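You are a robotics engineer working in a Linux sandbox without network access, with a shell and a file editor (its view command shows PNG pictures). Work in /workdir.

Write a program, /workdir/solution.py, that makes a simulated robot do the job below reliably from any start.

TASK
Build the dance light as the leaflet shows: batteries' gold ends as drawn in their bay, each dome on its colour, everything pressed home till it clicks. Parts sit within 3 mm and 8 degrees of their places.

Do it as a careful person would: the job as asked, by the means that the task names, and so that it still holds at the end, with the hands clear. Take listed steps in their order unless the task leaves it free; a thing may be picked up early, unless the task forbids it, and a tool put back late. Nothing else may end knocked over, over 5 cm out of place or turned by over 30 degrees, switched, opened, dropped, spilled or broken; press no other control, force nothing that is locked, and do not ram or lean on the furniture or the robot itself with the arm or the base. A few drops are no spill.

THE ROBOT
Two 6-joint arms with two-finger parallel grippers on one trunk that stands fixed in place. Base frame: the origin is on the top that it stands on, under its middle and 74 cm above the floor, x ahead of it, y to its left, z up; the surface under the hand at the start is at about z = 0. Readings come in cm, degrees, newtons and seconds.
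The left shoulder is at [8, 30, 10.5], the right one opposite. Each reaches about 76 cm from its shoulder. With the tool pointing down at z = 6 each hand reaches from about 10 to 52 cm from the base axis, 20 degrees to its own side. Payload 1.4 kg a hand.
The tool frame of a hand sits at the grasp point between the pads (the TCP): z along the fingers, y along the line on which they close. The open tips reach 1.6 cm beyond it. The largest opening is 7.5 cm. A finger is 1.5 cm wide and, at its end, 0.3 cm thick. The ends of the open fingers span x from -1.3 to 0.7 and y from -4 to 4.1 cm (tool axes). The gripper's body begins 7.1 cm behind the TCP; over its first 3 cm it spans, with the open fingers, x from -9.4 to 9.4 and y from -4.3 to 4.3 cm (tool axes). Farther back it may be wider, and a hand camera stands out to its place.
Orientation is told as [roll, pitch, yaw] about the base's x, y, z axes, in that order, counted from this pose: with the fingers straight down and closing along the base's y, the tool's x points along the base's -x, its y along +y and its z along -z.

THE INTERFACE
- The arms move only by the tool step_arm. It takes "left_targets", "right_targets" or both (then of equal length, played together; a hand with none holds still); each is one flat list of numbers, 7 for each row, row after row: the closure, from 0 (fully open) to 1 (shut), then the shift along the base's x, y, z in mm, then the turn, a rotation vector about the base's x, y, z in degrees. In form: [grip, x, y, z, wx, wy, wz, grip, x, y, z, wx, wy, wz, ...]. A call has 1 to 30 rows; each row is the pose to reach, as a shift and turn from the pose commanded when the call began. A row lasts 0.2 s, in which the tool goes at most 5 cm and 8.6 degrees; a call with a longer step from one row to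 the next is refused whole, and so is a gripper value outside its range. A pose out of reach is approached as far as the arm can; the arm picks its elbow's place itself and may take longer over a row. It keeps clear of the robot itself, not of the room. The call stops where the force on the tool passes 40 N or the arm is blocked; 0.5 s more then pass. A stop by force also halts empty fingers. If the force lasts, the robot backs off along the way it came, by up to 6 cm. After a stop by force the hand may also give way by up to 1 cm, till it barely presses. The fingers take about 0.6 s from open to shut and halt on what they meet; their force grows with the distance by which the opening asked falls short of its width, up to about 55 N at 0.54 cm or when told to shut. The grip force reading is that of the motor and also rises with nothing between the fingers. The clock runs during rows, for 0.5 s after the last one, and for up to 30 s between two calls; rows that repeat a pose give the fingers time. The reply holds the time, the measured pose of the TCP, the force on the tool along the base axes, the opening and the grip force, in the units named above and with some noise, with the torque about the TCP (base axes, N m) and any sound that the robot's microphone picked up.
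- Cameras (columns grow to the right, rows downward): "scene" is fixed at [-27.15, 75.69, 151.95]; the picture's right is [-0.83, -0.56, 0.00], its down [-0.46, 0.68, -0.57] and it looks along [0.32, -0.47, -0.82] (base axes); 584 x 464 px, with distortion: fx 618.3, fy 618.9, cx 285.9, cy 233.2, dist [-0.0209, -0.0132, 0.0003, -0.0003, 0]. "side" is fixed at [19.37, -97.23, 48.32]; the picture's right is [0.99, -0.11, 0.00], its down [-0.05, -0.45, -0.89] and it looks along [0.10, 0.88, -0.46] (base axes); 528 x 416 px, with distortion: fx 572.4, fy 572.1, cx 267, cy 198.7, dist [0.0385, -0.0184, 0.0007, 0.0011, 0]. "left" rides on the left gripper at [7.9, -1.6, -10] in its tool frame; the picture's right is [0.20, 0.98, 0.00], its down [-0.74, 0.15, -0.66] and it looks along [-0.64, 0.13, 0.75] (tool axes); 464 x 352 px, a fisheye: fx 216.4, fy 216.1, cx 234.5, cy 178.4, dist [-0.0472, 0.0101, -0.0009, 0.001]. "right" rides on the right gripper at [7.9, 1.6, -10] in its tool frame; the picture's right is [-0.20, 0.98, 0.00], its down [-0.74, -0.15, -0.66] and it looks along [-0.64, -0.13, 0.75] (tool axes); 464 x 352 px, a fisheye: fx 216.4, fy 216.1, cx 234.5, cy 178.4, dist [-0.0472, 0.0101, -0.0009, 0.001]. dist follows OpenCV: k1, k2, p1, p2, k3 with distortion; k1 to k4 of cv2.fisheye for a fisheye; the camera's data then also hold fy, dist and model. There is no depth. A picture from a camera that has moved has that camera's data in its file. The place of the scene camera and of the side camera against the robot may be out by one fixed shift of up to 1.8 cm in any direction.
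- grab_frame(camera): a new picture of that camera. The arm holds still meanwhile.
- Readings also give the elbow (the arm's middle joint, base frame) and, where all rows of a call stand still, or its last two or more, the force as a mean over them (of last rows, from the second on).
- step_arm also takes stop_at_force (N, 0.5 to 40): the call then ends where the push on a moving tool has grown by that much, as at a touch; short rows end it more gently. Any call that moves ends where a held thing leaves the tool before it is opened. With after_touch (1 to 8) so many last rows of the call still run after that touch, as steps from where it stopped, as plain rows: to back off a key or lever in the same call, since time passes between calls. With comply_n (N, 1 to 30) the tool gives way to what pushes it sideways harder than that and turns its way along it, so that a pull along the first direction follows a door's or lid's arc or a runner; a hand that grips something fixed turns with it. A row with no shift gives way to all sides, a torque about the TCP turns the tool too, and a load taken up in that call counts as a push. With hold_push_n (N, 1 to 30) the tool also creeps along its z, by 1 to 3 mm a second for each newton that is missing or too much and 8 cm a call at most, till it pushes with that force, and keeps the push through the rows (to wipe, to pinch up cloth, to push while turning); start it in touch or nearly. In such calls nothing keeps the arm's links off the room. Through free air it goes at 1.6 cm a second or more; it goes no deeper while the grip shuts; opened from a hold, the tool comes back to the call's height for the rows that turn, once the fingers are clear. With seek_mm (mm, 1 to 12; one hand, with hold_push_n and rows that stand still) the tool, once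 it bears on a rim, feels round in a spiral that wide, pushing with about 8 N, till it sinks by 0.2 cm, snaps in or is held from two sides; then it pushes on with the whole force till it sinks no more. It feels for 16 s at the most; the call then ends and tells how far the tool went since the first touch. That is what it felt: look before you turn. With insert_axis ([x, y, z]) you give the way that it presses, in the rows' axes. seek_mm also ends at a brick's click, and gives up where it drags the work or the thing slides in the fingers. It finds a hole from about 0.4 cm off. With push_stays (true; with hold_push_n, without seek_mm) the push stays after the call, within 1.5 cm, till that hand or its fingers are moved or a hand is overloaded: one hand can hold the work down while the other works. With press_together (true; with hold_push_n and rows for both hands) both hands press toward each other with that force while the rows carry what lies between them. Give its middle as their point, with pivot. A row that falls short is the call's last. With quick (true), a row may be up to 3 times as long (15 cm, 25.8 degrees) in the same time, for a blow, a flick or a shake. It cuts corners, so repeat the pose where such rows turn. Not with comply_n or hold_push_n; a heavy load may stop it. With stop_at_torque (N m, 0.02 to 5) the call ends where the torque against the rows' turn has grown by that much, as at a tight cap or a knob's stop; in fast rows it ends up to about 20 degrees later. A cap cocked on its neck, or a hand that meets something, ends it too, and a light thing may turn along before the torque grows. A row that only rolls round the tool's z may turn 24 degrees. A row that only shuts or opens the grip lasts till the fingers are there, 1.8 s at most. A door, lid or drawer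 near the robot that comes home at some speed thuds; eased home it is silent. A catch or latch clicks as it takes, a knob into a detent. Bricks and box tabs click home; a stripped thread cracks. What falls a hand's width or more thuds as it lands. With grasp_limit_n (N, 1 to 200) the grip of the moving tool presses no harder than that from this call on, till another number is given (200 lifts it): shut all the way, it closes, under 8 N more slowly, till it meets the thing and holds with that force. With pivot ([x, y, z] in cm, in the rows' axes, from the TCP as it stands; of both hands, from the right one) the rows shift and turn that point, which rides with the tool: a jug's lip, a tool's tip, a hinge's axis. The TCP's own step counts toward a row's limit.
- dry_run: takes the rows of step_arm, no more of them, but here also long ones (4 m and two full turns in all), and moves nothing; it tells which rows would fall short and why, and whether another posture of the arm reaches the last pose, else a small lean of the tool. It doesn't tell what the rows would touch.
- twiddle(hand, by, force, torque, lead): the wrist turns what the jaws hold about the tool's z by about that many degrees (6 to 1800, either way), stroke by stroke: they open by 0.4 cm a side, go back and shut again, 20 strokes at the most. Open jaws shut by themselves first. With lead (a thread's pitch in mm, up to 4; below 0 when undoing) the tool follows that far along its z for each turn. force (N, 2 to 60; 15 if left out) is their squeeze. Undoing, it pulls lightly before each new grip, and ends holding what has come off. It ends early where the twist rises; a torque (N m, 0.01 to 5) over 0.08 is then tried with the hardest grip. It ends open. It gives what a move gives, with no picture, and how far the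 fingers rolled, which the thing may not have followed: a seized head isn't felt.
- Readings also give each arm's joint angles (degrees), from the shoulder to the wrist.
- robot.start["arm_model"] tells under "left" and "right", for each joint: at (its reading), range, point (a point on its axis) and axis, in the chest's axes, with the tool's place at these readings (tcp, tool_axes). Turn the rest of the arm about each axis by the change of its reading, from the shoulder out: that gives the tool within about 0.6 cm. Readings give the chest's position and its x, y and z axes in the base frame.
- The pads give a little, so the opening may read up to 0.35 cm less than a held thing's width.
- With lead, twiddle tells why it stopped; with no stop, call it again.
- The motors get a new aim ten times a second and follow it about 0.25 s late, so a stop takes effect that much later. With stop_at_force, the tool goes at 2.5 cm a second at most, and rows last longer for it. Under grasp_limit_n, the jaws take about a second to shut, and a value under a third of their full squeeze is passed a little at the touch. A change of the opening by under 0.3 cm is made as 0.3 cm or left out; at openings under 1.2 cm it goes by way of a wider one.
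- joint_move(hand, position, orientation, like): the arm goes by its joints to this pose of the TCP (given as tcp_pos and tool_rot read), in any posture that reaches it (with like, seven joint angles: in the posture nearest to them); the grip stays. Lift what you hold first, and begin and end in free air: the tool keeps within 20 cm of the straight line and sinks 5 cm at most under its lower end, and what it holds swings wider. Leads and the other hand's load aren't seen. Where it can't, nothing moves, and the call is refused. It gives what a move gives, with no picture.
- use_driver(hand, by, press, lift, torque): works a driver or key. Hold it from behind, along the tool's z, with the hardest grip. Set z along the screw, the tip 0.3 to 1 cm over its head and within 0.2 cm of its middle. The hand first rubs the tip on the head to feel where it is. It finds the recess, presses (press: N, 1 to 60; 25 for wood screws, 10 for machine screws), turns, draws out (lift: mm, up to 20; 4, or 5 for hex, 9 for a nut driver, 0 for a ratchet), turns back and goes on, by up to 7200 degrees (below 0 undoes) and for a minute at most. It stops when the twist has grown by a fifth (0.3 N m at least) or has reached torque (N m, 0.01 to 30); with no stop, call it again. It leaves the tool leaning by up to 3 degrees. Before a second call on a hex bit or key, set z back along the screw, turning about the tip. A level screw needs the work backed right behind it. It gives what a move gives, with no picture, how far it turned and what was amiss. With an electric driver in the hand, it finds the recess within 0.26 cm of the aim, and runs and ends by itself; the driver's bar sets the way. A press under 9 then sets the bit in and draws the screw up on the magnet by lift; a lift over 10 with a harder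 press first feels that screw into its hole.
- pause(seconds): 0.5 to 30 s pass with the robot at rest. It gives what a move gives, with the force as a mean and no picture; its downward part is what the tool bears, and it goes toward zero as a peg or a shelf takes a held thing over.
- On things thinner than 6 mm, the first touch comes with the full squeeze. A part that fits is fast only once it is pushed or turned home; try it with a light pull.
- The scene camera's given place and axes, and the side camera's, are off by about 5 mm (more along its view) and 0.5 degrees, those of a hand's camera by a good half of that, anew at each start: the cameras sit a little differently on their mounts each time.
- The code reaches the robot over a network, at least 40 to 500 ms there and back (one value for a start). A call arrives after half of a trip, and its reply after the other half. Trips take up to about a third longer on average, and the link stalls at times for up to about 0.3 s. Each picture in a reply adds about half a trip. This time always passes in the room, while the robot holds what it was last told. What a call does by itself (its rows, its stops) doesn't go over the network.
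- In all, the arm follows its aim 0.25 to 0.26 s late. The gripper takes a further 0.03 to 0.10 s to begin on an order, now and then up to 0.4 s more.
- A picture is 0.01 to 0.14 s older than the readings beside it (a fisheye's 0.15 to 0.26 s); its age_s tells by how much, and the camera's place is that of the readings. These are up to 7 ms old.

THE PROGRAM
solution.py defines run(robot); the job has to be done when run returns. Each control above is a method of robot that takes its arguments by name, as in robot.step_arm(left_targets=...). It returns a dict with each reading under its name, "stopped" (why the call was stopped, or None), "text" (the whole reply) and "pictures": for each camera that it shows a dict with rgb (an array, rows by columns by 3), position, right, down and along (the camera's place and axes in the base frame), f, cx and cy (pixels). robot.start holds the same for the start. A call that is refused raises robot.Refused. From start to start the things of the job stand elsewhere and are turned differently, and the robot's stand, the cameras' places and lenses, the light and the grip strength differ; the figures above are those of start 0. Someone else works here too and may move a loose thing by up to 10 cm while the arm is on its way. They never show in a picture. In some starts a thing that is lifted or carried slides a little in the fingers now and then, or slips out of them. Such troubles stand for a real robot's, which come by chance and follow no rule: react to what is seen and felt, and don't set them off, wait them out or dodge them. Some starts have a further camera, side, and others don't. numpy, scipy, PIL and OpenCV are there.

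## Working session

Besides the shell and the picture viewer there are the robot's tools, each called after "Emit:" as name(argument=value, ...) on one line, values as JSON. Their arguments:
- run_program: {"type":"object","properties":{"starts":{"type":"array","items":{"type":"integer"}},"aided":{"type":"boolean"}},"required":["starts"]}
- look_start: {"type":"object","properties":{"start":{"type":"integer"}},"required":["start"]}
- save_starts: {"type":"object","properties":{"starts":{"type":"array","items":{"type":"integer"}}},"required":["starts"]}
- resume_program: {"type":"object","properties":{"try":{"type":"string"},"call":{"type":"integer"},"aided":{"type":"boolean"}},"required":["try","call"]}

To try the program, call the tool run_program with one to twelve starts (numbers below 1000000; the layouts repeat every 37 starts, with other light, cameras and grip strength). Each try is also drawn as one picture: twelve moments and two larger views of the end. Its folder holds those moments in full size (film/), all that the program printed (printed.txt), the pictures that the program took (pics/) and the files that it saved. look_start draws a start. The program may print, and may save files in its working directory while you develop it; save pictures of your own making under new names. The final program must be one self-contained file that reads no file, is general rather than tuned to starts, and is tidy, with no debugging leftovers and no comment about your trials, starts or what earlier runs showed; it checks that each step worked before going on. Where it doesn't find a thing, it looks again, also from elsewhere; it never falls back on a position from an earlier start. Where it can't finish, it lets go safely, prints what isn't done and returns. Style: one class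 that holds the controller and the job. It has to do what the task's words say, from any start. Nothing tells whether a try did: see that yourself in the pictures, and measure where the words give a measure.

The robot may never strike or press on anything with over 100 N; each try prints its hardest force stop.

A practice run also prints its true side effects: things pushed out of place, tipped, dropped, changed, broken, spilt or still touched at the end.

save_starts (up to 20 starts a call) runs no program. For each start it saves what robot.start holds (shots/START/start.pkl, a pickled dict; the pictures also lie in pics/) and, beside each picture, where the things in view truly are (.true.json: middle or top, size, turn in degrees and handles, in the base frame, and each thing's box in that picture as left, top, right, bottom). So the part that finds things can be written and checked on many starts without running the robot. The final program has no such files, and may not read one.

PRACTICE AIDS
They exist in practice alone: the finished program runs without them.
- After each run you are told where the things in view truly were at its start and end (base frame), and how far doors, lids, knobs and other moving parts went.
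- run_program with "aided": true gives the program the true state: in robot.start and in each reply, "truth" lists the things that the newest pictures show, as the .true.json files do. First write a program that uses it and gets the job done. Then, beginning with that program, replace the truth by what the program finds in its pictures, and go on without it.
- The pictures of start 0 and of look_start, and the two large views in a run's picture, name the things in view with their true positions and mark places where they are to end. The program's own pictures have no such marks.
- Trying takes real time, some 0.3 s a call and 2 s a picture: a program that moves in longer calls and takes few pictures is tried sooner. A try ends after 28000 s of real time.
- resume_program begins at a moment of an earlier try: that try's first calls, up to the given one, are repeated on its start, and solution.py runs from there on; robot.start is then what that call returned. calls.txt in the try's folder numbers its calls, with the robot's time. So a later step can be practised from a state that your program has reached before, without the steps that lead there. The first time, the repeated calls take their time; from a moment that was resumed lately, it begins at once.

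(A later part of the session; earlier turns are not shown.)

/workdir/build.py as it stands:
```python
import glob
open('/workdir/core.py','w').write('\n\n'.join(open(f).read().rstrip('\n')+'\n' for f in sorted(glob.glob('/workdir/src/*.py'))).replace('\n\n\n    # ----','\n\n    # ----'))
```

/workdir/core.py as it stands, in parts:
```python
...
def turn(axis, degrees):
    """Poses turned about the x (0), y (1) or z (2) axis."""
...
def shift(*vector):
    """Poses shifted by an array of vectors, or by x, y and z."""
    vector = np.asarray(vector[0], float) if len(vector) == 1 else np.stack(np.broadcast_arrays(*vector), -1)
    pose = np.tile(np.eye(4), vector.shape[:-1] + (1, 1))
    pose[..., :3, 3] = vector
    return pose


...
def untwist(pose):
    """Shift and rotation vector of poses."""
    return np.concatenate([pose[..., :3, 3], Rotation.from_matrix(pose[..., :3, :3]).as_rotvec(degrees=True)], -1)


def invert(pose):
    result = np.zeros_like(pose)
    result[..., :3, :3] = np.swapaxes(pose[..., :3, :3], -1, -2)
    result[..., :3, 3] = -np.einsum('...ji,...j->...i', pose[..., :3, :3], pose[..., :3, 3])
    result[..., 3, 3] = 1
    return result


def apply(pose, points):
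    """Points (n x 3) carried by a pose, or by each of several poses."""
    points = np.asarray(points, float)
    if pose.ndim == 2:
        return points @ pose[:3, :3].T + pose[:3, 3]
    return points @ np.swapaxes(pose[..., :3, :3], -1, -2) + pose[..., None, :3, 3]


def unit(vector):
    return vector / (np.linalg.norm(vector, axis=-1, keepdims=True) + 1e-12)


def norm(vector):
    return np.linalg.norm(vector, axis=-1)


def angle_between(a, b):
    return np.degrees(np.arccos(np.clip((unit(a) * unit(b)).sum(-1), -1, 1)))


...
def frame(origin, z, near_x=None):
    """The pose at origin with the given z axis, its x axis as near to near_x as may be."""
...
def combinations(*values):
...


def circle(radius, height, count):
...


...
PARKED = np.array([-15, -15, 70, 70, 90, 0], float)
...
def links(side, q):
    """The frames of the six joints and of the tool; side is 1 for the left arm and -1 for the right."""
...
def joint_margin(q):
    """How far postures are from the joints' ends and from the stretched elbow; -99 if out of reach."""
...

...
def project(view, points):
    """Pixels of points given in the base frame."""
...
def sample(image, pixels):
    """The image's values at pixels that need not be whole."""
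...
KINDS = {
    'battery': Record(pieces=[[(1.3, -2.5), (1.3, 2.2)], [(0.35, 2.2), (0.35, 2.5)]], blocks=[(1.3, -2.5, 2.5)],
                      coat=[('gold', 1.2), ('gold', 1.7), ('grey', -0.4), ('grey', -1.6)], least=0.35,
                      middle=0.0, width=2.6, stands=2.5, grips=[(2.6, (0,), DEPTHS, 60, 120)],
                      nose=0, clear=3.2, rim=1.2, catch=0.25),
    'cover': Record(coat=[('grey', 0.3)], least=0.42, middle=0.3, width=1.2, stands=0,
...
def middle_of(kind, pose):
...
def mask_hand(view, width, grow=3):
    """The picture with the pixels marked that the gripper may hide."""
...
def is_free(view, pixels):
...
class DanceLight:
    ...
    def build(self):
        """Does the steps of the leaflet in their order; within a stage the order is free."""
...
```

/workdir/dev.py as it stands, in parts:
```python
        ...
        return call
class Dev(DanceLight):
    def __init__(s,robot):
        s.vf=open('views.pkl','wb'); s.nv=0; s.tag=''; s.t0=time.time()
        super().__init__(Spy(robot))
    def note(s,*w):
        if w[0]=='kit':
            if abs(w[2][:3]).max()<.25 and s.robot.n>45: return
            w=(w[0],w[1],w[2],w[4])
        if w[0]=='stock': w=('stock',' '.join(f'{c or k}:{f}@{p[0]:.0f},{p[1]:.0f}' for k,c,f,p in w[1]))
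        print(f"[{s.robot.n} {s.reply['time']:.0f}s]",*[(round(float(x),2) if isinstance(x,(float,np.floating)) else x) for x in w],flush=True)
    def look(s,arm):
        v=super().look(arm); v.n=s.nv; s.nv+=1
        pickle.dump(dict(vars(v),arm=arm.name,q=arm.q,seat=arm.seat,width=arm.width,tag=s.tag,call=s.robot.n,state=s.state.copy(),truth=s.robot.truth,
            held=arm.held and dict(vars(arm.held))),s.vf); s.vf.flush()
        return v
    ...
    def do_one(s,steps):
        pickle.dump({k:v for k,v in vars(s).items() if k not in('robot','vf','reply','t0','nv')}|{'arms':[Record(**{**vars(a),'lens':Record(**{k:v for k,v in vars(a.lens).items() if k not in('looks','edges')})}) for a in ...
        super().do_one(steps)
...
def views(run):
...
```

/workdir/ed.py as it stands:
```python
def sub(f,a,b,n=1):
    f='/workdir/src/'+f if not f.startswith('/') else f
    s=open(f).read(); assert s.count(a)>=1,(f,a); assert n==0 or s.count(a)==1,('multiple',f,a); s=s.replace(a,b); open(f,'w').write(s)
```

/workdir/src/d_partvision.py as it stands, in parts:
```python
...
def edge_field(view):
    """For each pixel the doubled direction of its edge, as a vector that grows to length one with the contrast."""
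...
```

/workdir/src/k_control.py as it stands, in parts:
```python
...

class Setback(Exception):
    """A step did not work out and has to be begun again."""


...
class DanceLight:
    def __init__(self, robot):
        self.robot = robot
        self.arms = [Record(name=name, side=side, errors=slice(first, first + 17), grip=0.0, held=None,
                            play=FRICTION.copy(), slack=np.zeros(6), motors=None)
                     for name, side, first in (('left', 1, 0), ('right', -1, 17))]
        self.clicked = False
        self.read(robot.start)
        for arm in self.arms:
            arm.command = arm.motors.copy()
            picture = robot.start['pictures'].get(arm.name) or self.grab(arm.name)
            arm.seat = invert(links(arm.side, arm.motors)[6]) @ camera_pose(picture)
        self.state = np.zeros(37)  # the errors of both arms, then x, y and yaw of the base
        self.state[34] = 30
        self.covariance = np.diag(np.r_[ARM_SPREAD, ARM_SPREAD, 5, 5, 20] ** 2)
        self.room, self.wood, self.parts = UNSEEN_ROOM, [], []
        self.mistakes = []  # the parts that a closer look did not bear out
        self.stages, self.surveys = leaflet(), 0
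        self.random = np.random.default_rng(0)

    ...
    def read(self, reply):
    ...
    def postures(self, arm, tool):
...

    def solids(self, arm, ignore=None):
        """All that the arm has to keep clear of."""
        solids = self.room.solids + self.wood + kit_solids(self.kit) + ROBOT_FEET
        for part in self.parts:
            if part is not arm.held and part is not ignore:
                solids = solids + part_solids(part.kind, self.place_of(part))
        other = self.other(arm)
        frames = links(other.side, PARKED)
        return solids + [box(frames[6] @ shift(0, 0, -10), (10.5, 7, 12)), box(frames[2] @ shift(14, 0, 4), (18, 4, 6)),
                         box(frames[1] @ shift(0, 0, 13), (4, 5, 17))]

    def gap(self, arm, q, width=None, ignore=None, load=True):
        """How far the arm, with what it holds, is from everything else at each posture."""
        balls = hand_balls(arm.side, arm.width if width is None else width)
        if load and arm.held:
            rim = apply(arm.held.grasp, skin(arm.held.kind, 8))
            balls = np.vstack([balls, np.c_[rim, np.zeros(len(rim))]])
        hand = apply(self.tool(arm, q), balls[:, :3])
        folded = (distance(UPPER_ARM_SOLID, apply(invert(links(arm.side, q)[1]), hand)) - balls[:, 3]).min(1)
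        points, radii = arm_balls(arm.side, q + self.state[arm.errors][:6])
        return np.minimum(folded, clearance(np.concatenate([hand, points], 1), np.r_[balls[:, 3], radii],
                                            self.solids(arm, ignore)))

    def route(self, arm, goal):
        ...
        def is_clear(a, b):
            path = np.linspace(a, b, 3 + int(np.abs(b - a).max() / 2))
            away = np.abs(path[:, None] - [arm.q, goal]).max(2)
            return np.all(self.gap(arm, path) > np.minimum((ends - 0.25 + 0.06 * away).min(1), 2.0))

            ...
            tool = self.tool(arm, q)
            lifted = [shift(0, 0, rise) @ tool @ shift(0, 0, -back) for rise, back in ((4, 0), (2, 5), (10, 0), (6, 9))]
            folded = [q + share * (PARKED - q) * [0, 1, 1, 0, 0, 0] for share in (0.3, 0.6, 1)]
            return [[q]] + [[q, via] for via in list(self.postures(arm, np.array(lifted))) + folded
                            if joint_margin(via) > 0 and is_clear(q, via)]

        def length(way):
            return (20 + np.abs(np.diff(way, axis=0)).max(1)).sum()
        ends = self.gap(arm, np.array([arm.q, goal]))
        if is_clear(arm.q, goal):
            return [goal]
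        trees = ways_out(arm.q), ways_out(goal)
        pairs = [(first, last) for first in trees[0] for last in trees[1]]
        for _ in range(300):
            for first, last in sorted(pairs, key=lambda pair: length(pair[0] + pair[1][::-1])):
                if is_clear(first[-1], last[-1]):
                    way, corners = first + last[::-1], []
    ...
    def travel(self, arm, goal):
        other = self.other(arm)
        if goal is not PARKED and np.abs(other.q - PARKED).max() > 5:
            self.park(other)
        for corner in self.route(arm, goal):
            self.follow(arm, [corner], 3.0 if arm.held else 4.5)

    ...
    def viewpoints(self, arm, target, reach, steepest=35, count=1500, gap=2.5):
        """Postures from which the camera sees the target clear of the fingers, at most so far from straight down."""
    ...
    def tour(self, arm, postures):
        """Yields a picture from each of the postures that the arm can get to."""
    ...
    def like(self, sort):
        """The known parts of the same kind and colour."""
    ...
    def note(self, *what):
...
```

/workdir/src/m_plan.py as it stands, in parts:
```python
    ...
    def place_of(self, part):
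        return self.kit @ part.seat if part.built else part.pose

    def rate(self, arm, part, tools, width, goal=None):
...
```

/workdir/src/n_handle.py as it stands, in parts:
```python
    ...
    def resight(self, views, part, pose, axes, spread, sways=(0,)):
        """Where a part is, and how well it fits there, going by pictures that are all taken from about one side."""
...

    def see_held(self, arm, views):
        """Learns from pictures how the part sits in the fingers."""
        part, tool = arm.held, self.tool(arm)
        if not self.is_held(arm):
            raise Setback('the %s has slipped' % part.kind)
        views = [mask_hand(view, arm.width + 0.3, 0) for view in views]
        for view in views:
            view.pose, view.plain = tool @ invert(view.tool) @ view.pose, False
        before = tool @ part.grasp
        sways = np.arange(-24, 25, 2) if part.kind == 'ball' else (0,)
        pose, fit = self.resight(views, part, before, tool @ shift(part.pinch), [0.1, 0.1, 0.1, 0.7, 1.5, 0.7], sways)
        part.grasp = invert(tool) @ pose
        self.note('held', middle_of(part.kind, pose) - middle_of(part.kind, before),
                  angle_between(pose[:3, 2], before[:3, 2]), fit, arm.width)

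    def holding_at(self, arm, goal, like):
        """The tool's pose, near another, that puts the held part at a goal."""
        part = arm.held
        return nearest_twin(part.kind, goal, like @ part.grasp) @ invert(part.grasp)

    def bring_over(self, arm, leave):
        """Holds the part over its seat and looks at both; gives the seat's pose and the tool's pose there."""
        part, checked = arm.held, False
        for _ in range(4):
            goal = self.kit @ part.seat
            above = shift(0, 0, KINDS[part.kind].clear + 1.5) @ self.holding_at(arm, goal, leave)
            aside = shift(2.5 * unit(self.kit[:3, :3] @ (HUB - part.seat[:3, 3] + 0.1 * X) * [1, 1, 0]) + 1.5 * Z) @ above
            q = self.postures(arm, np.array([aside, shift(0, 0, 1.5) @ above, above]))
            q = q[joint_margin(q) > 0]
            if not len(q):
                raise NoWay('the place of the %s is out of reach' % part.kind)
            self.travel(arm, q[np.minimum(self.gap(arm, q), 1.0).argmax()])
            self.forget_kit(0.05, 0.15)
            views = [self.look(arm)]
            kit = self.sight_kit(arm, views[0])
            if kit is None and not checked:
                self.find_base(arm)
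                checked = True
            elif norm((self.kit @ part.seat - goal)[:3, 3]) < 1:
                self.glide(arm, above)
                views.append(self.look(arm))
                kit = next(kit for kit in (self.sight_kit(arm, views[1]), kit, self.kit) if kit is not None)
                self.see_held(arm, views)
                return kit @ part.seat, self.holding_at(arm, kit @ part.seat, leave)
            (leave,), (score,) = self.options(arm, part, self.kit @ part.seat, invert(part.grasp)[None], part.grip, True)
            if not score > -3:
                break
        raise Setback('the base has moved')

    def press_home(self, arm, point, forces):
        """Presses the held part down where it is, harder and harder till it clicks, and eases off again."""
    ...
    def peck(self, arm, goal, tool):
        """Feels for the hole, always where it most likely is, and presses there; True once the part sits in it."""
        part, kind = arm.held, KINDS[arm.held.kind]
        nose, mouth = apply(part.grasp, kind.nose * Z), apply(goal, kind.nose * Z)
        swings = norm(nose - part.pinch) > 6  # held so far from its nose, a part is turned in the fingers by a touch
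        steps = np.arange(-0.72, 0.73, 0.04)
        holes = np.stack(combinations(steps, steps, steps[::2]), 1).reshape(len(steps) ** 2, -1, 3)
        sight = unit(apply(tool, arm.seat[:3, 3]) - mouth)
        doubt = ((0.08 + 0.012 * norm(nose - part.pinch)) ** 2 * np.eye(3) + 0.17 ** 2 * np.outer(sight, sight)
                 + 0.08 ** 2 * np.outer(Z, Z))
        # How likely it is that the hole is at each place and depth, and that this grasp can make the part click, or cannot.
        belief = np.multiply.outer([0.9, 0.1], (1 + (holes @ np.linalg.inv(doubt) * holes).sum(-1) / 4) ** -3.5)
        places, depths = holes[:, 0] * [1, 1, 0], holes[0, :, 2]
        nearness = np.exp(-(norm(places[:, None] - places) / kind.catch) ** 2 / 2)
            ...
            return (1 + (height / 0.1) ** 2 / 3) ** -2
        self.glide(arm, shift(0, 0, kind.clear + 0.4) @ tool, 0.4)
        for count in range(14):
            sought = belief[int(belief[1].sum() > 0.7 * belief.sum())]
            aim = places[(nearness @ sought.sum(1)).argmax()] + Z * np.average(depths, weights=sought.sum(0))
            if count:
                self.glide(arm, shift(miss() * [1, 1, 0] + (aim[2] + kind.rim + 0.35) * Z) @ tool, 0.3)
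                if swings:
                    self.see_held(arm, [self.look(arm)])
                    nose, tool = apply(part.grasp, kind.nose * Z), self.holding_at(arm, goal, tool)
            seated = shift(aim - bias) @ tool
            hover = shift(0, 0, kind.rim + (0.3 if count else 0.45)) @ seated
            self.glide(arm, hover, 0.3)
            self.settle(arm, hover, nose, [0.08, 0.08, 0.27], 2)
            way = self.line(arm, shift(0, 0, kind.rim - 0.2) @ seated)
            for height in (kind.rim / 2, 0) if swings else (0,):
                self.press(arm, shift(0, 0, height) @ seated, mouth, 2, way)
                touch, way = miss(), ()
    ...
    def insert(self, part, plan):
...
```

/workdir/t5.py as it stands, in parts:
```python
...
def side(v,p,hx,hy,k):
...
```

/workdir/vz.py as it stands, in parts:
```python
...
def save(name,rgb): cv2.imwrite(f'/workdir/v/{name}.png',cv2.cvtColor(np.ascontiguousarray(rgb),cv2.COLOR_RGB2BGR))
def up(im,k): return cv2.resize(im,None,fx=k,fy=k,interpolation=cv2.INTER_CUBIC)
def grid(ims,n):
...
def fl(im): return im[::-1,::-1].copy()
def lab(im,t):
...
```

```bash
cd /workdir && cat >> src/d_partvision.py <<'EOF'


def follow_tiles(first, later, pose, pivot):
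    """Where the ball is after it has turned about the pivot's y and slid across that, going by the seams of its tiles.

    Both pictures are taken by the hand that holds it; the pose is the one that it had in the first.
    """
    angle = np.radians(np.arange(14, 120, 1.5))
    points = np.vstack([circle(3.9 * np.sin(a), 3.9 * np.cos(a), int(200 * np.sin(a))) for a in angle])
    points = points[((apply(invert(pose), first.pose[:3, 3]) - points) * points).sum(1) > 0]
    points = apply(pose, np.vstack([points] + [circle(radius, 5.85, 90) for radius in (0.85, 0.95, 1.05)]))
    points = points[is_free(first, project(first, points))]
    seams = sample(edge_field(first), project(first, points)) / 10000
    best = np.zeros(3)
    for steps, counts in (((0.1, 0.3, 1.2), (4, 1, 18)), ((0.04, 0.1, 0.5), (3, 3, 3)), ((0.015, 0.04, 0.2), (3, 3, 3))):
        changes = best + steps * np.stack(combinations(*[np.arange(-count, count + 1) for count in counts]), 1)
        moves = pivot @ shift(changes[:, 0], 0, changes[:, 1]) @ turn(1, changes[:, 2]) @ invert(pivot)
        fit = (sample(edge_field(later), project(later, apply(moves, points))) * seams).sum((1, 2)) / (10000 * (seams ** 2).sum())
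        choice = (fit - 0.05 * norm(changes / [0.5, 0.5, 15])).argmax()
        best = changes[choice]
    return moves[choice] @ pose, fit[choice]
EOF
python3 build.py && cat > t36.py <<'EOF'
from t12 import *
ims=[]
for run in ('024_start19','024_start34','024_start0','025_start0'):
    V=[v for v in views(run) if v.held and v.held['kind']=='ball']
    part=Record(**V[0].held)
    W=[mask_hand(w,w.width+.3,0) for w in V]
    for w in W: w.pose=invert(w.tool)@w.pose
    for w in W[1:]:
        w.pose=W[0].pose
        t=time.time(); pivot=frame(part.pinch,part.pinch-W[0].pose[:3,3]*[1,0,1],X)
        pose,fit=follow_tiles(W[0],w,part.grasp,pivot)
        d=invert(part.grasp)@pose
        print(run[9:],w.call,'nose',apply(pose,-4.25*Z)-apply(part.grasp,-4.25*Z),'pinch',apply(pose,5*Z)-apply(part.grasp,5*Z),'ang',round(untwist(pose@invert(part.grasp))[4],1),round(fit,2),round(time.time()-t,1))
EOF
python3 t36.py
```

```text
19 250 nose [-0.04 -0.   -0.05] pinch [-0.01 -0.   -0.01] ang -0.3 0.44 1.1
19 253 nose [ 0.02 -0.    0.04] pinch [ 0. -0.  0.] ang 0.3 0.83 0.8
19 255 nose [ 0. -0.  0.] pinch [ 0. -0.  0.] ang -0.0 0.78 0.8
19 323 nose [ 0. -0.  0.] pinch [ 0. -0.  0.] ang -0.0 0.47 0.9
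19 326 nose [-0.35 -0.   -0.76] pinch [ 0.   -0.   -0.08] ang -4.7 0.37 0.7
19 329 nose [ 0. -0.  0.] pinch [ 0. -0.  0.] ang -0.0 0.47 0.8
19 331 nose [ 0. -0.  0.] pinch [ 0. -0.  0.] ang -0.0 0.43 0.7
19 402 nose [-0.07 -0.   -0.22] pinch [ 0.11 -0.    0.12] ang -2.4 0.33 0.7
19 405 nose [-0.04 -0.   -0.08] pinch [ 0.01 -0.    0.01] ang -0.6 0.22 0.9
19 408 nose [-0.05 -0.   -0.14] pinch [ 0.08 -0.    0.1 ] ang -1.7 0.34 0.8
19 410 nose [ 0.02 -0.    0.01] pinch [ 0.08 -0.    0.13] ang -0.8 0.33 0.8
34 164 nose [-0.    0.    0.02] pinch [-0.01  0.   -0.01] ang 0.2 0.46 0.9
34 166 nose [-0.    0.    0.02] pinch [-0.01  0.   -0.01] ang 0.2 0.77 0.7
34 168 nose [-0.    0.    0.02] pinch [-0.01  0.   -0.01] ang 0.2 0.66 0.7
34 231 nose [-0.01  0.   -0.03] pinch [0. 0. 0.] ang -0.2 0.82 0.7
34 233 nose [0. 0. 0.] pinch [ 0.  0. -0.] ang -0.0 0.38 0.7
34 235 nose [-0.03  0.   -0.08] pinch [0. 0. 0.] ang -0.5 0.82 0.8
34 237 nose [-0.    0.    0.02] pinch [-0.01  0.   -0.01] ang 0.2 0.71 0.7
34 297 nose [-0.02  0.   -0.02] pinch [-0.01  0.   -0.01] ang -0.1 0.75 0.8
34 300 nose [-0.02  0.   -0.05] pinch [0. 0. 0.] ang -0.3 0.42 0.9
34 303 nose [-0.01  0.   -0.03] pinch [0. 0. 0.] ang -0.2 0.69 0.8
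34 305 nose [-0.01  0.   -0.16] pinch [ 0.04  0.   -0.02] ang -0.9 0.69 0.7
0 139 nose [-0.09 -0.   -0.12] pinch [ 0.02 -0.    0.01] ang -1.1 0.31 1.7
0 141 nose [ 0. -0.  0.] pinch [ 0. -0.  0.] ang 0.0 0.74 1.2
0 143 nose [ 0. -0.  0.] pinch [ 0. -0.  0.] ang 0.0 0.69 1.5
0 57 nose [ 0.23 -0.    0.22] pinch [-0.   -0.   -0.05] ang 2.2 0.36 1.4
0 59 nose [ 0. -0.  0.] pinch [ 0. -0.  0.] ang 0.0 0.76 1.2
0 61 nose [ 0. -0.  0.] pinch [ 0. -0.  0.] ang 0.0 0.81 1.4
```

```bash
cd /workdir && cat > t37.py <<'EOF'
from t12 import *
V=[v for v in views('024_start19') if v.held and v.held['kind']=='ball']
part=Record(**V[0].held); ims=[]
for v in V:
    if v.call in (247,255,323,331,410):
        w=mask_hand(v,v.width+.3,0); w.pose=invert(w.tool)@w.pose
        c=apply(part.grasp,2*Z); u=project(w,c).astype(int)
        im=vz.up(w.rgb[u[1]-60:u[1]+70,u[0]-35:u[0]+35],4.4); im=(255*(im/255.)**.7).astype(np.uint8)
        m=vz.up(w.free[u[1]-60:u[1]+70,u[0]-35:u[0]+35]*255,4.4); im[cv2.Canny(m,50,100)>0]=(255,0,255)
        ims.append(vz.lab(vz.fl(im),v.call))
vz.save('a',vz.grid(ims,5))
EOF
python3 t37.py
```

```text
(no output)
```

View /workdir/v/a.png

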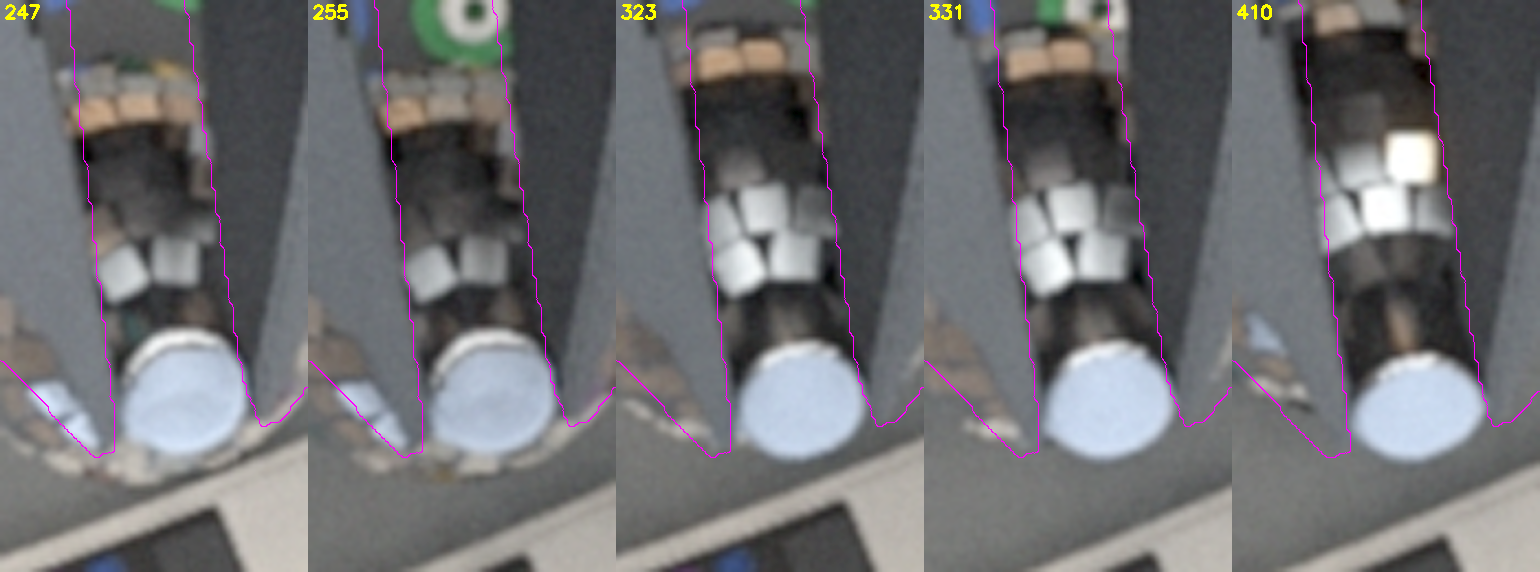

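```bash
cd /workdir && sed -i 's/W=\[mask_hand(w,w.width+.3,0) for w in V\]/W=[mask_hand(w,w.width,3) for w in V]/' t36.py && python3 t36.py | cut -c1-100 | grep -v "^34"
```

```text
19 250 nose [-0.04 -0.   -0.05] pinch [-0.01 -0.   -0.01] ang -0.3 0.39 0.9
19 253 nose [ 0.04 -0.    0.07] pinch [ 0. -0.  0.] ang 0.5 0.78 0.6
19 255 nose [ 0. -0.  0.] pinch [ 0. -0.  0.] ang -0.0 0.76 0.6
19 323 nose [ 0. -0.  0.] pinch [ 0. -0.  0.] ang -0.0 0.5 0.6
19 326 nose [-0.35 -0.   -0.75] pinch [-0.01 -0.   -0.09] ang -4.6 0.39 0.8
19 329 nose [ 0. -0.  0.] pinch [ 0. -0.  0.] ang -0.0 0.51 0.6
19 331 nose [ 0. -0.  0.] pinch [ 0. -0.  0.] ang -0.0 0.47 0.6
19 402 nose [-0.11 -0.   -0.24] pinch [ 0.09 -0.    0.13] ang -2.6 0.37 0.6
19 405 nose [-0.42 -0.   -2.05] pinch [ 0.28 -0.   -0.49] ang -10.6 0.28 0.7
19 408 nose [ 0.13 -0.    0.25] pinch [ 0.09 -0.    0.18] ang 0.5 0.38 0.6
19 410 nose [-0.   -0.    0.12] pinch [ 0.04 -0.    0.19] ang -0.5 0.38 0.6
0 139 nose [ 0.23 -0.    0.17] pinch [ 0.01 -0.   -0.09] ang 2.1 0.32 1.3
0 141 nose [ 0. -0.  0.] pinch [ 0. -0.  0.] ang 0.0 0.69 1.0
0 143 nose [ 0. -0.  0.] pinch [ 0. -0.  0.] ang 0.0 0.66 1.3
0 57 nose [ 0.28 -0.    0.19] pinch [ 0.01 -0.   -0.11] ang 2.5 0.36 1.0
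0 59 nose [ 0. -0.  0.] pinch [ 0. -0.  0.] ang 0.0 0.71 1.2
0 61 nose [ 0. -0.  0.] pinch [ 0. -0.  0.] ang 0.0 0.8 0.9
```

```bash
cd /workdir
python3 - <<'EOF'
s=open('/workdir/src/d_partvision.py').read()
open('/workdir/src/d_partvision.py','w').write(s[:s.index('\n\ndef follow_tiles')])
EOF
cat > e1.py <<'EOF'
from ed import sub
sub('k_control.py','''    def solids(self, arm, ignore=None):
        """All that the arm has to keep clear of."""
''','''    def solids(self, arm, ignore=None, now=False):
        """All that the arm has to keep clear of: now, or once the other arm has made way."""
''')
sub('k_control.py','''        frames = links(other.side, PARKED)
''','''        frames = links(other.side, other.q if now or other.held else PARKED)
''')
sub('k_control.py','''ignore=None, load=True):''','''ignore=None, load=True, now=False):''')
sub('k_control.py','''                                            self.solids(arm, ignore)))''','''                                            self.solids(arm, ignore, now)))''')
sub('k_control.py','''np.all(self.gap(arm, path) >''','''np.all(self.gap(arm, path, now=True) >''')
sub('k_control.py','''self.gap(arm, np.array([arm.q, goal]))''','''self.gap(arm, np.array([arm.q, goal]), now=True)''')
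sub('k_control.py','''        if goal is not PARKED and np.abs(other.q - PARKED).max() > 5:
''','''        if goal is not PARKED and not other.held and not is_parked(other):
''')
sub('k_control.py','''class Setback(Exception):''','''def is_parked(arm):
    return np.abs(arm.q - PARKED).max() < 5


class Setback(Exception):''')
sub('m_plan.py','''        return self.kit @ part.seat if part.built else part.pose
''','''        for arm in self.arms:
            if arm.held is part:
                return self.tool(arm) @ part.grasp
        return self.kit @ part.seat if part.built else part.pose
''')
sub('n_handle.py','''    def see_held(self, arm, views):''','''    def see_held(self, arm, views, sways=(0,)):''')
sub('n_handle.py','''        sways = np.arange(-24, 25, 2) if part.kind == 'ball' else (0,)
''','')
sub('n_handle.py','''    def holding_at(self''','''    def see_ball(self, arm, goal):
        """Learns how the ball hangs over the spindle, with the other hand's camera looking on from the side."""
        other, spindle = self.other(arm), self.like(Record(kind='spindle', colour=None))[0]
        if is_parked(other):
            target = goal[:3, 3] - 2 * Z
            choices = np.vstack([self.viewpoints(other, target, reach, 88, 5000) for reach in (20, 24, 28, 33)])
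            sights = (self.tool(other, choices) @ other.seat)[:, :3, 3] - target
            cost = 2 * np.abs(angle_between(sights, Z) - 78) - 90 * np.abs(unit(sights) @ self.tool(arm)[:3, 1]) + 2 * norm(sights)
            view = next((view for q in choices[np.argsort(cost)[:4]] for view in self.tour(other, [q])), None)
            if view is None:
                return
        else:
            view = self.look(other)
        place = goal @ invert(arm.held.seat) @ spindle.seat
        seen, fit = self.resight([view], spindle, place, place, [0.1, 0.1, 0.1, 0.05, 0.05, 0.05])
        self.note('spindle', (seen - place)[:3, 3], fit, view.pose[:3, 3] - goal[:3, 3], self.tool(arm)[:3, 1])
        if fit > 0.3:
            view.pose = place @ invert(seen) @ view.pose
        view.field, view.tool = view.free, self.tool(arm)
        self.see_held(arm, [self.look(arm), view], np.arange(-26, 27, 2))

    def holding_at(self''')
sub('n_handle.py','''                self.see_held(arm, views)
                return kit @ part.seat, self.holding_at(arm, kit @ part.seat, leave)
''','''                self.see_held(arm, views)
                goal = kit @ part.seat
                if part.kind == 'ball':
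                    self.see_ball(arm, goal)
                tool = self.holding_at(arm, goal, leave)
                if joint_margin(self.postures(arm, tool)) > -1:
                    return goal, tool
''')
sub('n_handle.py','''        swings = norm(nose - part.pinch) > 6  # held so far from its nose, a part is turned in the fingers by a touch
''','''        swings = part.kind == 'ball'  # it is held so far from its nose that a touch may turn it in the fingers
''')
sub('n_handle.py','''                    self.see_held(arm, [self.look(arm)])
                    nose,''','''                    self.see_ball(arm, goal)
                    nose,''')
sub('n_handle.py','''        self.note('held', middle_of(part.kind, pose) - middle_of(part.kind, before),''','''        self.note('held', apply(pose, KINDS[part.kind].nose * Z) - apply(before, KINDS[part.kind].nose * Z),''')
sub('n_handle.py','''        raise Setback('the base has moved')''','''        raise Setback('the %s cannot be brought over its place in this grasp' % part.kind)''')
EOF
python3 e1.py && python3 build.py && python3 - <<'EOF'
s=open('/workdir/dev.py').read()
s=s.replace('''    def note(s,*w):
''','''    def note(s,*w):
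        if not hasattr(s,'lf'): s.lf=open('log.txt','w')
''').replace('''for x in w],flush=True)
    def look''','''for x in w],flush=True,file=s.lf)
    def look''').replace("not in('robot','vf',","not in('robot','lf','vf',")
s=s.replace('''class Dev(DanceLight):
    def __init__(s,robot):
''','''class Dev(DanceLight):
    def __init__(s,robot):
        core.print=s.say
''').replace('''    def look(s,arm):''','''    def say(s,t):
        s.note(t); s.said=getattr(s,'said',0)+1
        if s.said<5 or not t.startswith('Setback'): print(f'[{s.robot.n}]',t[:110])
    def look(s,arm):''')
open('/workdir/dev.py','w').write(s)
EOF
cat > solution.py <<'EOF'
import sys
sys.path.insert(0,'/workdir')
from dev import *
def run(robot):
    d=Dev(robot); d.only=('spindle','ball'); d.build()
EOF
python3 -c "import dev"
```

```text
(no output)
```

Emit:
run_program(starts=[7,19,30,34,35,5])

```text
start 7: the program ran to its end; ended at 795 s after 404 calls; force stops 0; side effects: none; picture: runs/026_start7/film.png
truly, at the start (base frame, cm): dance light base middle [34.0, 7.4, 2.6], turned -11.0 degrees; battery middle [25.5, 28.2, 2.1], turned -90.0 degrees; battery middle [25.5, 22.6, 2.1], turned -90.0 degrees; battery cover middle [28.0, 36.0, 1.7], turned -90.0 degrees; led bulb middle [40.2, 26.2, 1.5], turned -74.0 degrees; led bulb middle [50.8, 41.3, 0.7], turned -68.0 degrees; led bulb middle [31.0, 21.7, 1.5], turned 125.0 degrees; led bulb middle [29.4, 43.4, 0.7], turned -29.0 degrees; led bulb middle [34.0, 23.3, 1.5], turned 35.0 degrees; led bulb middle [36.9, 28.5, 1.5], turned 88.0 degrees; red dome middle [37.6, -41.0, 1.4], turned 76.0 degrees; orange dome middle [16.4, -22.7, 1.4], turned -171.0 degrees; yellow dome middle [48.1, -31.3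, 2.2], turned -68.0 degrees; green dome middle [24.5, -25.0, 2.2], turned -119.0 degrees; blue dome middle [32.4, -14.0, 2.2], turned -172.0 degrees; purple dome middle [18.6, -17.1, 1.4], turned -4.0 degrees
truly, at the end (base frame, cm): dance light base middle [34.0, 7.4, 2.6], turned -11.0 degrees; battery middle [25.5, 28.2, 2.1], turned -90.0 degrees; battery middle [25.5, 22.6, 2.1], turned -90.0 degrees; battery cover middle [28.0, 36.0, 1.7], turned -90.0 degrees; led bulb middle [40.2, 26.2, 1.5], turned -74.0 degrees; led bulb middle [50.8, 41.3, 0.7], turned -68.0 degrees; led bulb middle [31.0, 21.7, 1.5], turned 125.0 degrees; led bulb middle [29.4, 43.4, 0.7], turned -29.0 degrees; led bulb middle [34.0, 23.3, 1.5], turned 35.0 degrees; led bulb middle [36.9, 28.5, 1.5], turned 88.0 degrees; red dome middle [37.6, -41.0, 1.4], turned 76.0 degrees; orange dome middle [16.4, -22.7, 1.4], turned -171.0 degrees; yellow dome middle [48.1, -31.3, 2.2], turned -68.0 degrees; green dome middle [24.5, -25.0, 2.2], turned -119.0 degrees; blue dome middle [32.4, -14.0, 2.2], turned -172.0 degrees; purple dome middle [18.6, -17.1, 1.4], turned -4.0 degrees
[189] Setback: the fingers missed the ball
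[322] Setback: the ball cannot be brought over its place in this grasp
[404] The dance light is built.

start 19: the program ran to its end; ended at 904 s after 475 calls; force stops 0; side effects: none; picture: runs/026_start19/film.png
truly, at the start (base frame, cm): dance light base middle [28.8, 2.5, 2.6], turned -49.0 degrees; battery middle [20.5, 28.2, 2.1], turned -90.0 degrees; battery middle [16.8, 23.0, 2.1], turned 67.0 degrees; battery cover middle [23.0, 36.0, 1.7], turned -90.0 degrees; led bulb middle [26.0, 27.7, 1.5], turned -131.0 degrees; led bulb middle [25.8, 21.1, 1.5], turned -130.0 degrees; led bulb middle [47.7, 25.2, 0.7], turned -22.0 degrees; led bulb middle [45.8, 32.0, 1.0], turned 30.0 degrees; led bulb middle [36.4, 14.7, 0.7], turned -107.0 degrees; led bulb middle [36.5, 33.3, 1.5], turned -35.0 degrees; red dome middle [27.6, -20.0, 2.2], turned 23.0 degrees; orange dome middle [17.7, -14.5, 2.2], turned 13.0 degrees; yellow dome middle [31.4, -40.5, 1.4], turned -178.0 degrees; green dome middle [14.0, -22.1, 1.4], turned 79.0 degrees; blue dome middle [29.4, -28.6, 2.2], turned 142.0 degrees; purple dome middle [21.6, -28.0, 2.2], turned -37.0 degrees
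truly, at the end (base frame, cm): dance light base middle [28.9, 2.5, 2.6], turned -49.0 degrees; battery middle [20.5, 28.2, 2.1], turned -90.0 degrees; battery middle [16.8, 23.0, 2.1], turned 67.0 degrees; battery cover middle [23.0, 36.0, 1.7], turned -90.0 degrees; led bulb middle [26.0, 27.7, 1.5], turned -131.0 degrees; led bulb middle [25.8, 21.1, 1.5], turned -130.0 degrees; led bulb middle [47.7, 25.2, 0.7], turned -22.0 degrees; led bulb middle [45.8, 32.0, 1.0], turned 30.0 degrees; led bulb middle [36.4, 14.7, 0.7], turned -107.0 degrees; led bulb middle [36.5, 33.3, 1.5], turned -35.0 degrees; red dome middle [27.6, -20.0, 2.2], turned 23.0 degrees; orange dome middle [17.7, -14.5, 2.2], turned 13.0 degrees; yellow dome middle [31.4, -40.5, 1.4], turned -178.0 degrees; green dome middle [14.0, -22.2, 1.4], turned 77.0 degrees; blue dome middle [29.4, -28.6, 2.2], turned 142.0 degrees; purple dome middle [21.6, -28.0, 2.2], turned -37.0 degrees
[211] Setback: no ball is to be found
[246] Setback: no ball is to be found
[289] Setback: no ball is to be found
[475] The dance light is built.

start 30: the program ran to its end; ended at 643 s after 321 calls; force stops 0; side effects: none; picture: runs/026_start30/film.png
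truly, at the start (base frame, cm): dance light base middle [31.5, 8.1, 2.6], turned 0.0 degrees; battery middle [25.5, 38.2, 2.1], turned -90.0 degrees; battery middle [25.5, 32.6, 2.1], turned -90.0 degrees; battery cover middle [28.0, 46.0, 1.7], turned -90.0 degrees; led bulb middle [31.7, 35.2, 1.5], turned 150.0 degrees; led bulb middle [31.3, 30.0, 1.5], turned 129.0 degrees; led bulb middle [46.3, 36.6, 1.5], turned -127.0 degrees; led bulb middle [34.1, 40.9, 1.5], turned 85.0 degrees; led bulb middle [48.8, 30.7, 1.5], turned -122.0 degrees; led bulb middle [51.1, 49.7, 0.8], turned 41.0 degrees; red dome middle [47.3, -23.9, 2.2], turned 139.0 degrees; orange dome middle [30.0, -18.0, 2.2], turned 2.0 degrees; yellow dome middle [36.2, -38.3, 1.4], turned 102.0 degrees; green dome middle [18.3, -13.6, 1.4], turned -174.0 degrees; blue dome middle [35.9, -2.7, 1.9], turned 57.0 degrees; purple dome middle [17.9, -9.2, 1.4], turned -170.0 degrees
truly, at the end (base frame, cm): dance light base middle [31.5, 8.2, 2.6], turned 0.0 degrees; battery middle [25.5, 38.2, 2.1], turned -90.0 degrees; battery middle [25.5, 32.6, 2.1], turned -90.0 degrees; battery cover middle [28.0, 46.0, 1.7], turned -90.0 degrees; led bulb middle [31.7, 35.2, 1.5], turned 150.0 degrees; led bulb middle [31.3, 30.0, 1.5], turned 129.0 degrees; led bulb middle [46.3, 36.6, 1.5], turned -127.0 degrees; led bulb middle [34.1, 40.9, 1.5], turned 85.0 degrees; led bulb middle [48.8, 30.7, 1.5], turned -122.0 degrees; led bulb middle [51.1, 49.7, 0.8], turned 41.0 degrees; red dome middle [47.3, -23.9, 2.2], turned 139.0 degrees; orange dome middle [30.0, -18.0, 2.2], turned 2.0 degrees; yellow dome middle [36.2, -38.3, 1.4], turned 102.0 degrees; green dome middle [18.3, -13.6, 1.4],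 turned -174.0 degrees; blue dome middle [35.9, -2.6, 1.9], turned 57.0 degrees; purple dome middle [17.9, -9.2, 1.4], turned -170.0 degrees
[149] Setback: the ball is not where it was seen
[202] Setback: the right arm was stopped on its way
[321] The dance light is built.

start 34: the program ran to its end; ended at 1253 s after 561 calls; force stops 0; side effects: none; picture: runs/026_start34/film.png
truly, at the start (base frame, cm): dance light base middle [23.8, 12.6, 2.6], turned -71.0 degrees; battery middle [25.5, 38.2, 2.1], turned -90.0 degrees; battery middle [25.5, 32.6, 2.1], turned -90.0 degrees; battery cover middle [28.0, 46.0, 1.7], turned -90.0 degrees; led bulb middle [43.1, 30.0, 1.5], turned -43.0 degrees; led bulb middle [30.2, 33.0, 1.5], turned 96.0 degrees; led bulb middle [38.1, 41.2, 1.5], turned 32.0 degrees; led bulb middle [42.0, 42.9, 1.5], turned -156.0 degrees; led bulb middle [48.6, 31.3, 1.5], turned 95.0 degrees; led bulb middle [48.6, 35.1, 1.5], turned 144.0 degrees; red dome middle [44.0, -24.2, 2.2], turned -31.0 degrees; orange dome middle [17.2, -21.5, 1.4], turned -37.0 degrees; yellow dome middle [33.4, -27.9, 1.4], turned -95.0 degrees; green dome middle [9.1, -12.3, 1.4], turned -178.0 degrees; blue dome middle [34.5, -6.7, 2.2], turned -41.0 degrees; purple dome middle [25.0, -10.3, 2.2], turned 105.0 degrees
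truly, at the end (base frame, cm): dance light base middle [23.8, 12.6, 2.6], turned -71.0 degrees; battery middle [25.5, 38.2, 2.1], turned -90.0 degrees; battery middle [25.5, 32.6, 2.1], turned -90.0 degrees; battery cover middle [28.0, 46.0, 1.7], turned -90.0 degrees; led bulb middle [43.1, 30.0, 1.5], turned -43.0 degrees; led bulb middle [30.2, 33.0, 1.5], turned 96.0 degrees; led bulb middle [38.1, 41.2, 1.5], turned 32.0 degrees; led bulb middle [42.0, 42.9, 1.5], turned -156.0 degrees; led bulb middle [48.6, 31.3, 1.5], turned 95.0 degrees; led bulb middle [48.6, 35.1, 1.5], turned 144.0 degrees; red dome middle [44.0, -24.2, 2.2], turned -31.0 degrees; orange dome middle [17.2, -21.5, 1.4], turned -37.0 degrees; yellow dome middle [33.4, -27.9, 1.4], turned -95.0 degrees; green dome middle [9.1, -12.3, 1.4], turned -178.0 degrees; blue dome middle [34.5, -6.8, 2.2], turned -41.0 degrees; purple dome middle [25.1, -10.3, 2.2], turned 105.0 degrees
[132] Setback: the left arm was stopped on its way
[209] Setback: the left arm was stopped on its way
[267] Setback: the left arm was stopped on its way
[326] Setback: the left arm was stopped on its way
[561] Not done: ball

start 35: the program ran to its end; ended at 580 s after 318 calls; force stops 0; side effects: none; picture: runs/026_start35/film.png
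truly, at the start (base frame, cm): dance light base middle [31.9, 13.4, 2.6], turned 17.0 degrees; battery middle [25.5, 38.2, 2.1], turned -90.0 degrees; battery middle [25.5, 32.6, 2.1], turned -90.0 degrees; battery cover middle [28.0, 46.0, 1.7], turned -90.0 degrees; led bulb middle [40.9, 43.0, 1.5], turned -51.0 degrees; led bulb middle [39.6, 48.6, 1.5], turned -9.0 degrees; led bulb middle [45.3, 51.9, 0.7], turned -76.0 degrees; led bulb middle [43.3, 39.5, 1.5], turned -125.0 degrees; led bulb middle [47.3, 42.0, 1.5], turned -20.0 degrees; led bulb middle [47.0, 37.0, 1.5], turned -145.0 degrees; red dome middle [31.4, -11.2, 2.2], turned 166.0 degrees; orange dome middle [21.5, -5.2, 2.2], turned -134.0 degrees; yellow dome middle [36.3, -22.3, 2.2], turned 179.0 degrees; green dome middle [21.5, -19.3, 2.2], turned -148.0 degrees; blue dome middle [35.7, -2.6, 1.9], turned 55.0 degrees; purple dome middle [27.6, -21.0, 2.2], turned -130.0 degrees
truly, at the end (base frame, cm): dance light base middle [31.9, 13.4, 2.6], turned 17.0 degrees; battery middle [25.5, 38.2, 2.1], turned -90.0 degrees; battery middle [25.5, 32.6, 2.1], turned -90.0 degrees; battery cover middle [28.0, 46.0, 1.7], turned -90.0 degrees; led bulb middle [40.9, 43.0, 1.5], turned -51.0 degrees; led bulb middle [39.6, 48.6, 1.5], turned -9.0 degrees; led bulb middle [45.3, 51.9, 0.7], turned -76.0 degrees; led bulb middle [43.3, 39.5, 1.5], turned -125.0 degrees; led bulb middle [47.3, 42.0, 1.5], turned -20.0 degrees; led bulb middle [47.0, 37.0, 1.5], turned -145.0 degrees; red dome middle [31.4, -11.1, 2.2], turned 166.0 degrees; orange dome middle [21.4, -5.2, 2.2], turned -141.0 degrees; yellow dome middle [36.3, -22.3, 2.2], turned 179.0 degrees; green dome middle [21.5, -19.3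, 2.2], turned -148.0 degrees; blue dome middle [35.7, -2.6, 1.9], turned 55.0 degrees; purple dome middle [27.6, -21.0, 2.2], turned -130.0 degrees
[318] The dance light is built.

start 5: the program ran to its end; ended at 531 s after 272 calls; force stops 0; side effects: none; picture: runs/026_start5/film.png
truly, at the start (base frame, cm): dance light base middle [24.3, -5.2, 2.6], turned 149.0 degrees; battery middle [26.2, 33.6, 1.3], turned 105.0 degrees; battery middle [25.5, 12.6, 2.1], turned -90.0 degrees; battery cover middle [28.0, 26.0, 1.7], turned -90.0 degrees; led bulb middle [30.9, 16.5, 1.5], turned -106.0 degrees; led bulb middle [36.5, 14.4, 1.5], turned -156.0 degrees; led bulb middle [43.5, 9.7, 1.5], turned 136.0 degrees; led bulb middle [39.5, 13.8, 2.2], turned 163.0 degrees; led bulb middle [47.1, 31.6, 0.7], turned 91.0 degrees; led bulb middle [40.9, 18.2, 1.5], turned -124.0 degrees; red dome middle [53.3, -40.3, 1.4], turned 56.0 degrees; orange dome middle [15.0, -38.5, 1.4], turned -145.0 degrees; yellow dome middle [31.0, -42.7, 2.2], turned 101.0 degrees; green dome middle [23.6, -35.7, 2.2], turned -29.0 degrees; blue dome middle [37.3, -46.1, 1.6], turned -74.0 degrees; purple dome middle [17.9, -28.6, 1.4], turned 97.0 degrees
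truly, at the end (base frame, cm): dance light base middle [24.3, -5.2, 2.6], turned 149.0 degrees; battery middle [26.2, 33.6, 1.3], turned 105.0 degrees; battery middle [25.5, 12.6, 2.1], turned -90.0 degrees; battery cover middle [28.0, 26.0, 1.7], turned -90.0 degrees; led bulb middle [30.9, 16.5, 1.5], turned -106.0 degrees; led bulb middle [36.5, 14.4, 1.5], turned -156.0 degrees; led bulb middle [43.5, 9.7, 1.5], turned 136.0 degrees; led bulb middle [39.5, 13.8, 2.2], turned 163.0 degrees; led bulb middle [47.1, 31.6, 0.7], turned 91.0 degrees; led bulb middle [40.9, 18.2, 1.5], turned -124.0 degrees; red dome middle [53.3, -40.3, 1.4], turned 56.0 degrees; orange dome middle [15.0, -38.5, 1.4], turned -145.0 degrees; yellow dome middle [31.0, -42.7, 2.2], turned 101.0 degrees; green dome middle [23.6, -35.7, 2.2], turned -29.0 degrees; blue dome middle [37.2, -46.1, 1.5], turned -79.0 degrees; purple dome middle [17.9, -28.6, 1.4], turned 97.0 degrees
[132] Setback: the right arm was stopped on its way
[272] The dance light is built.
```

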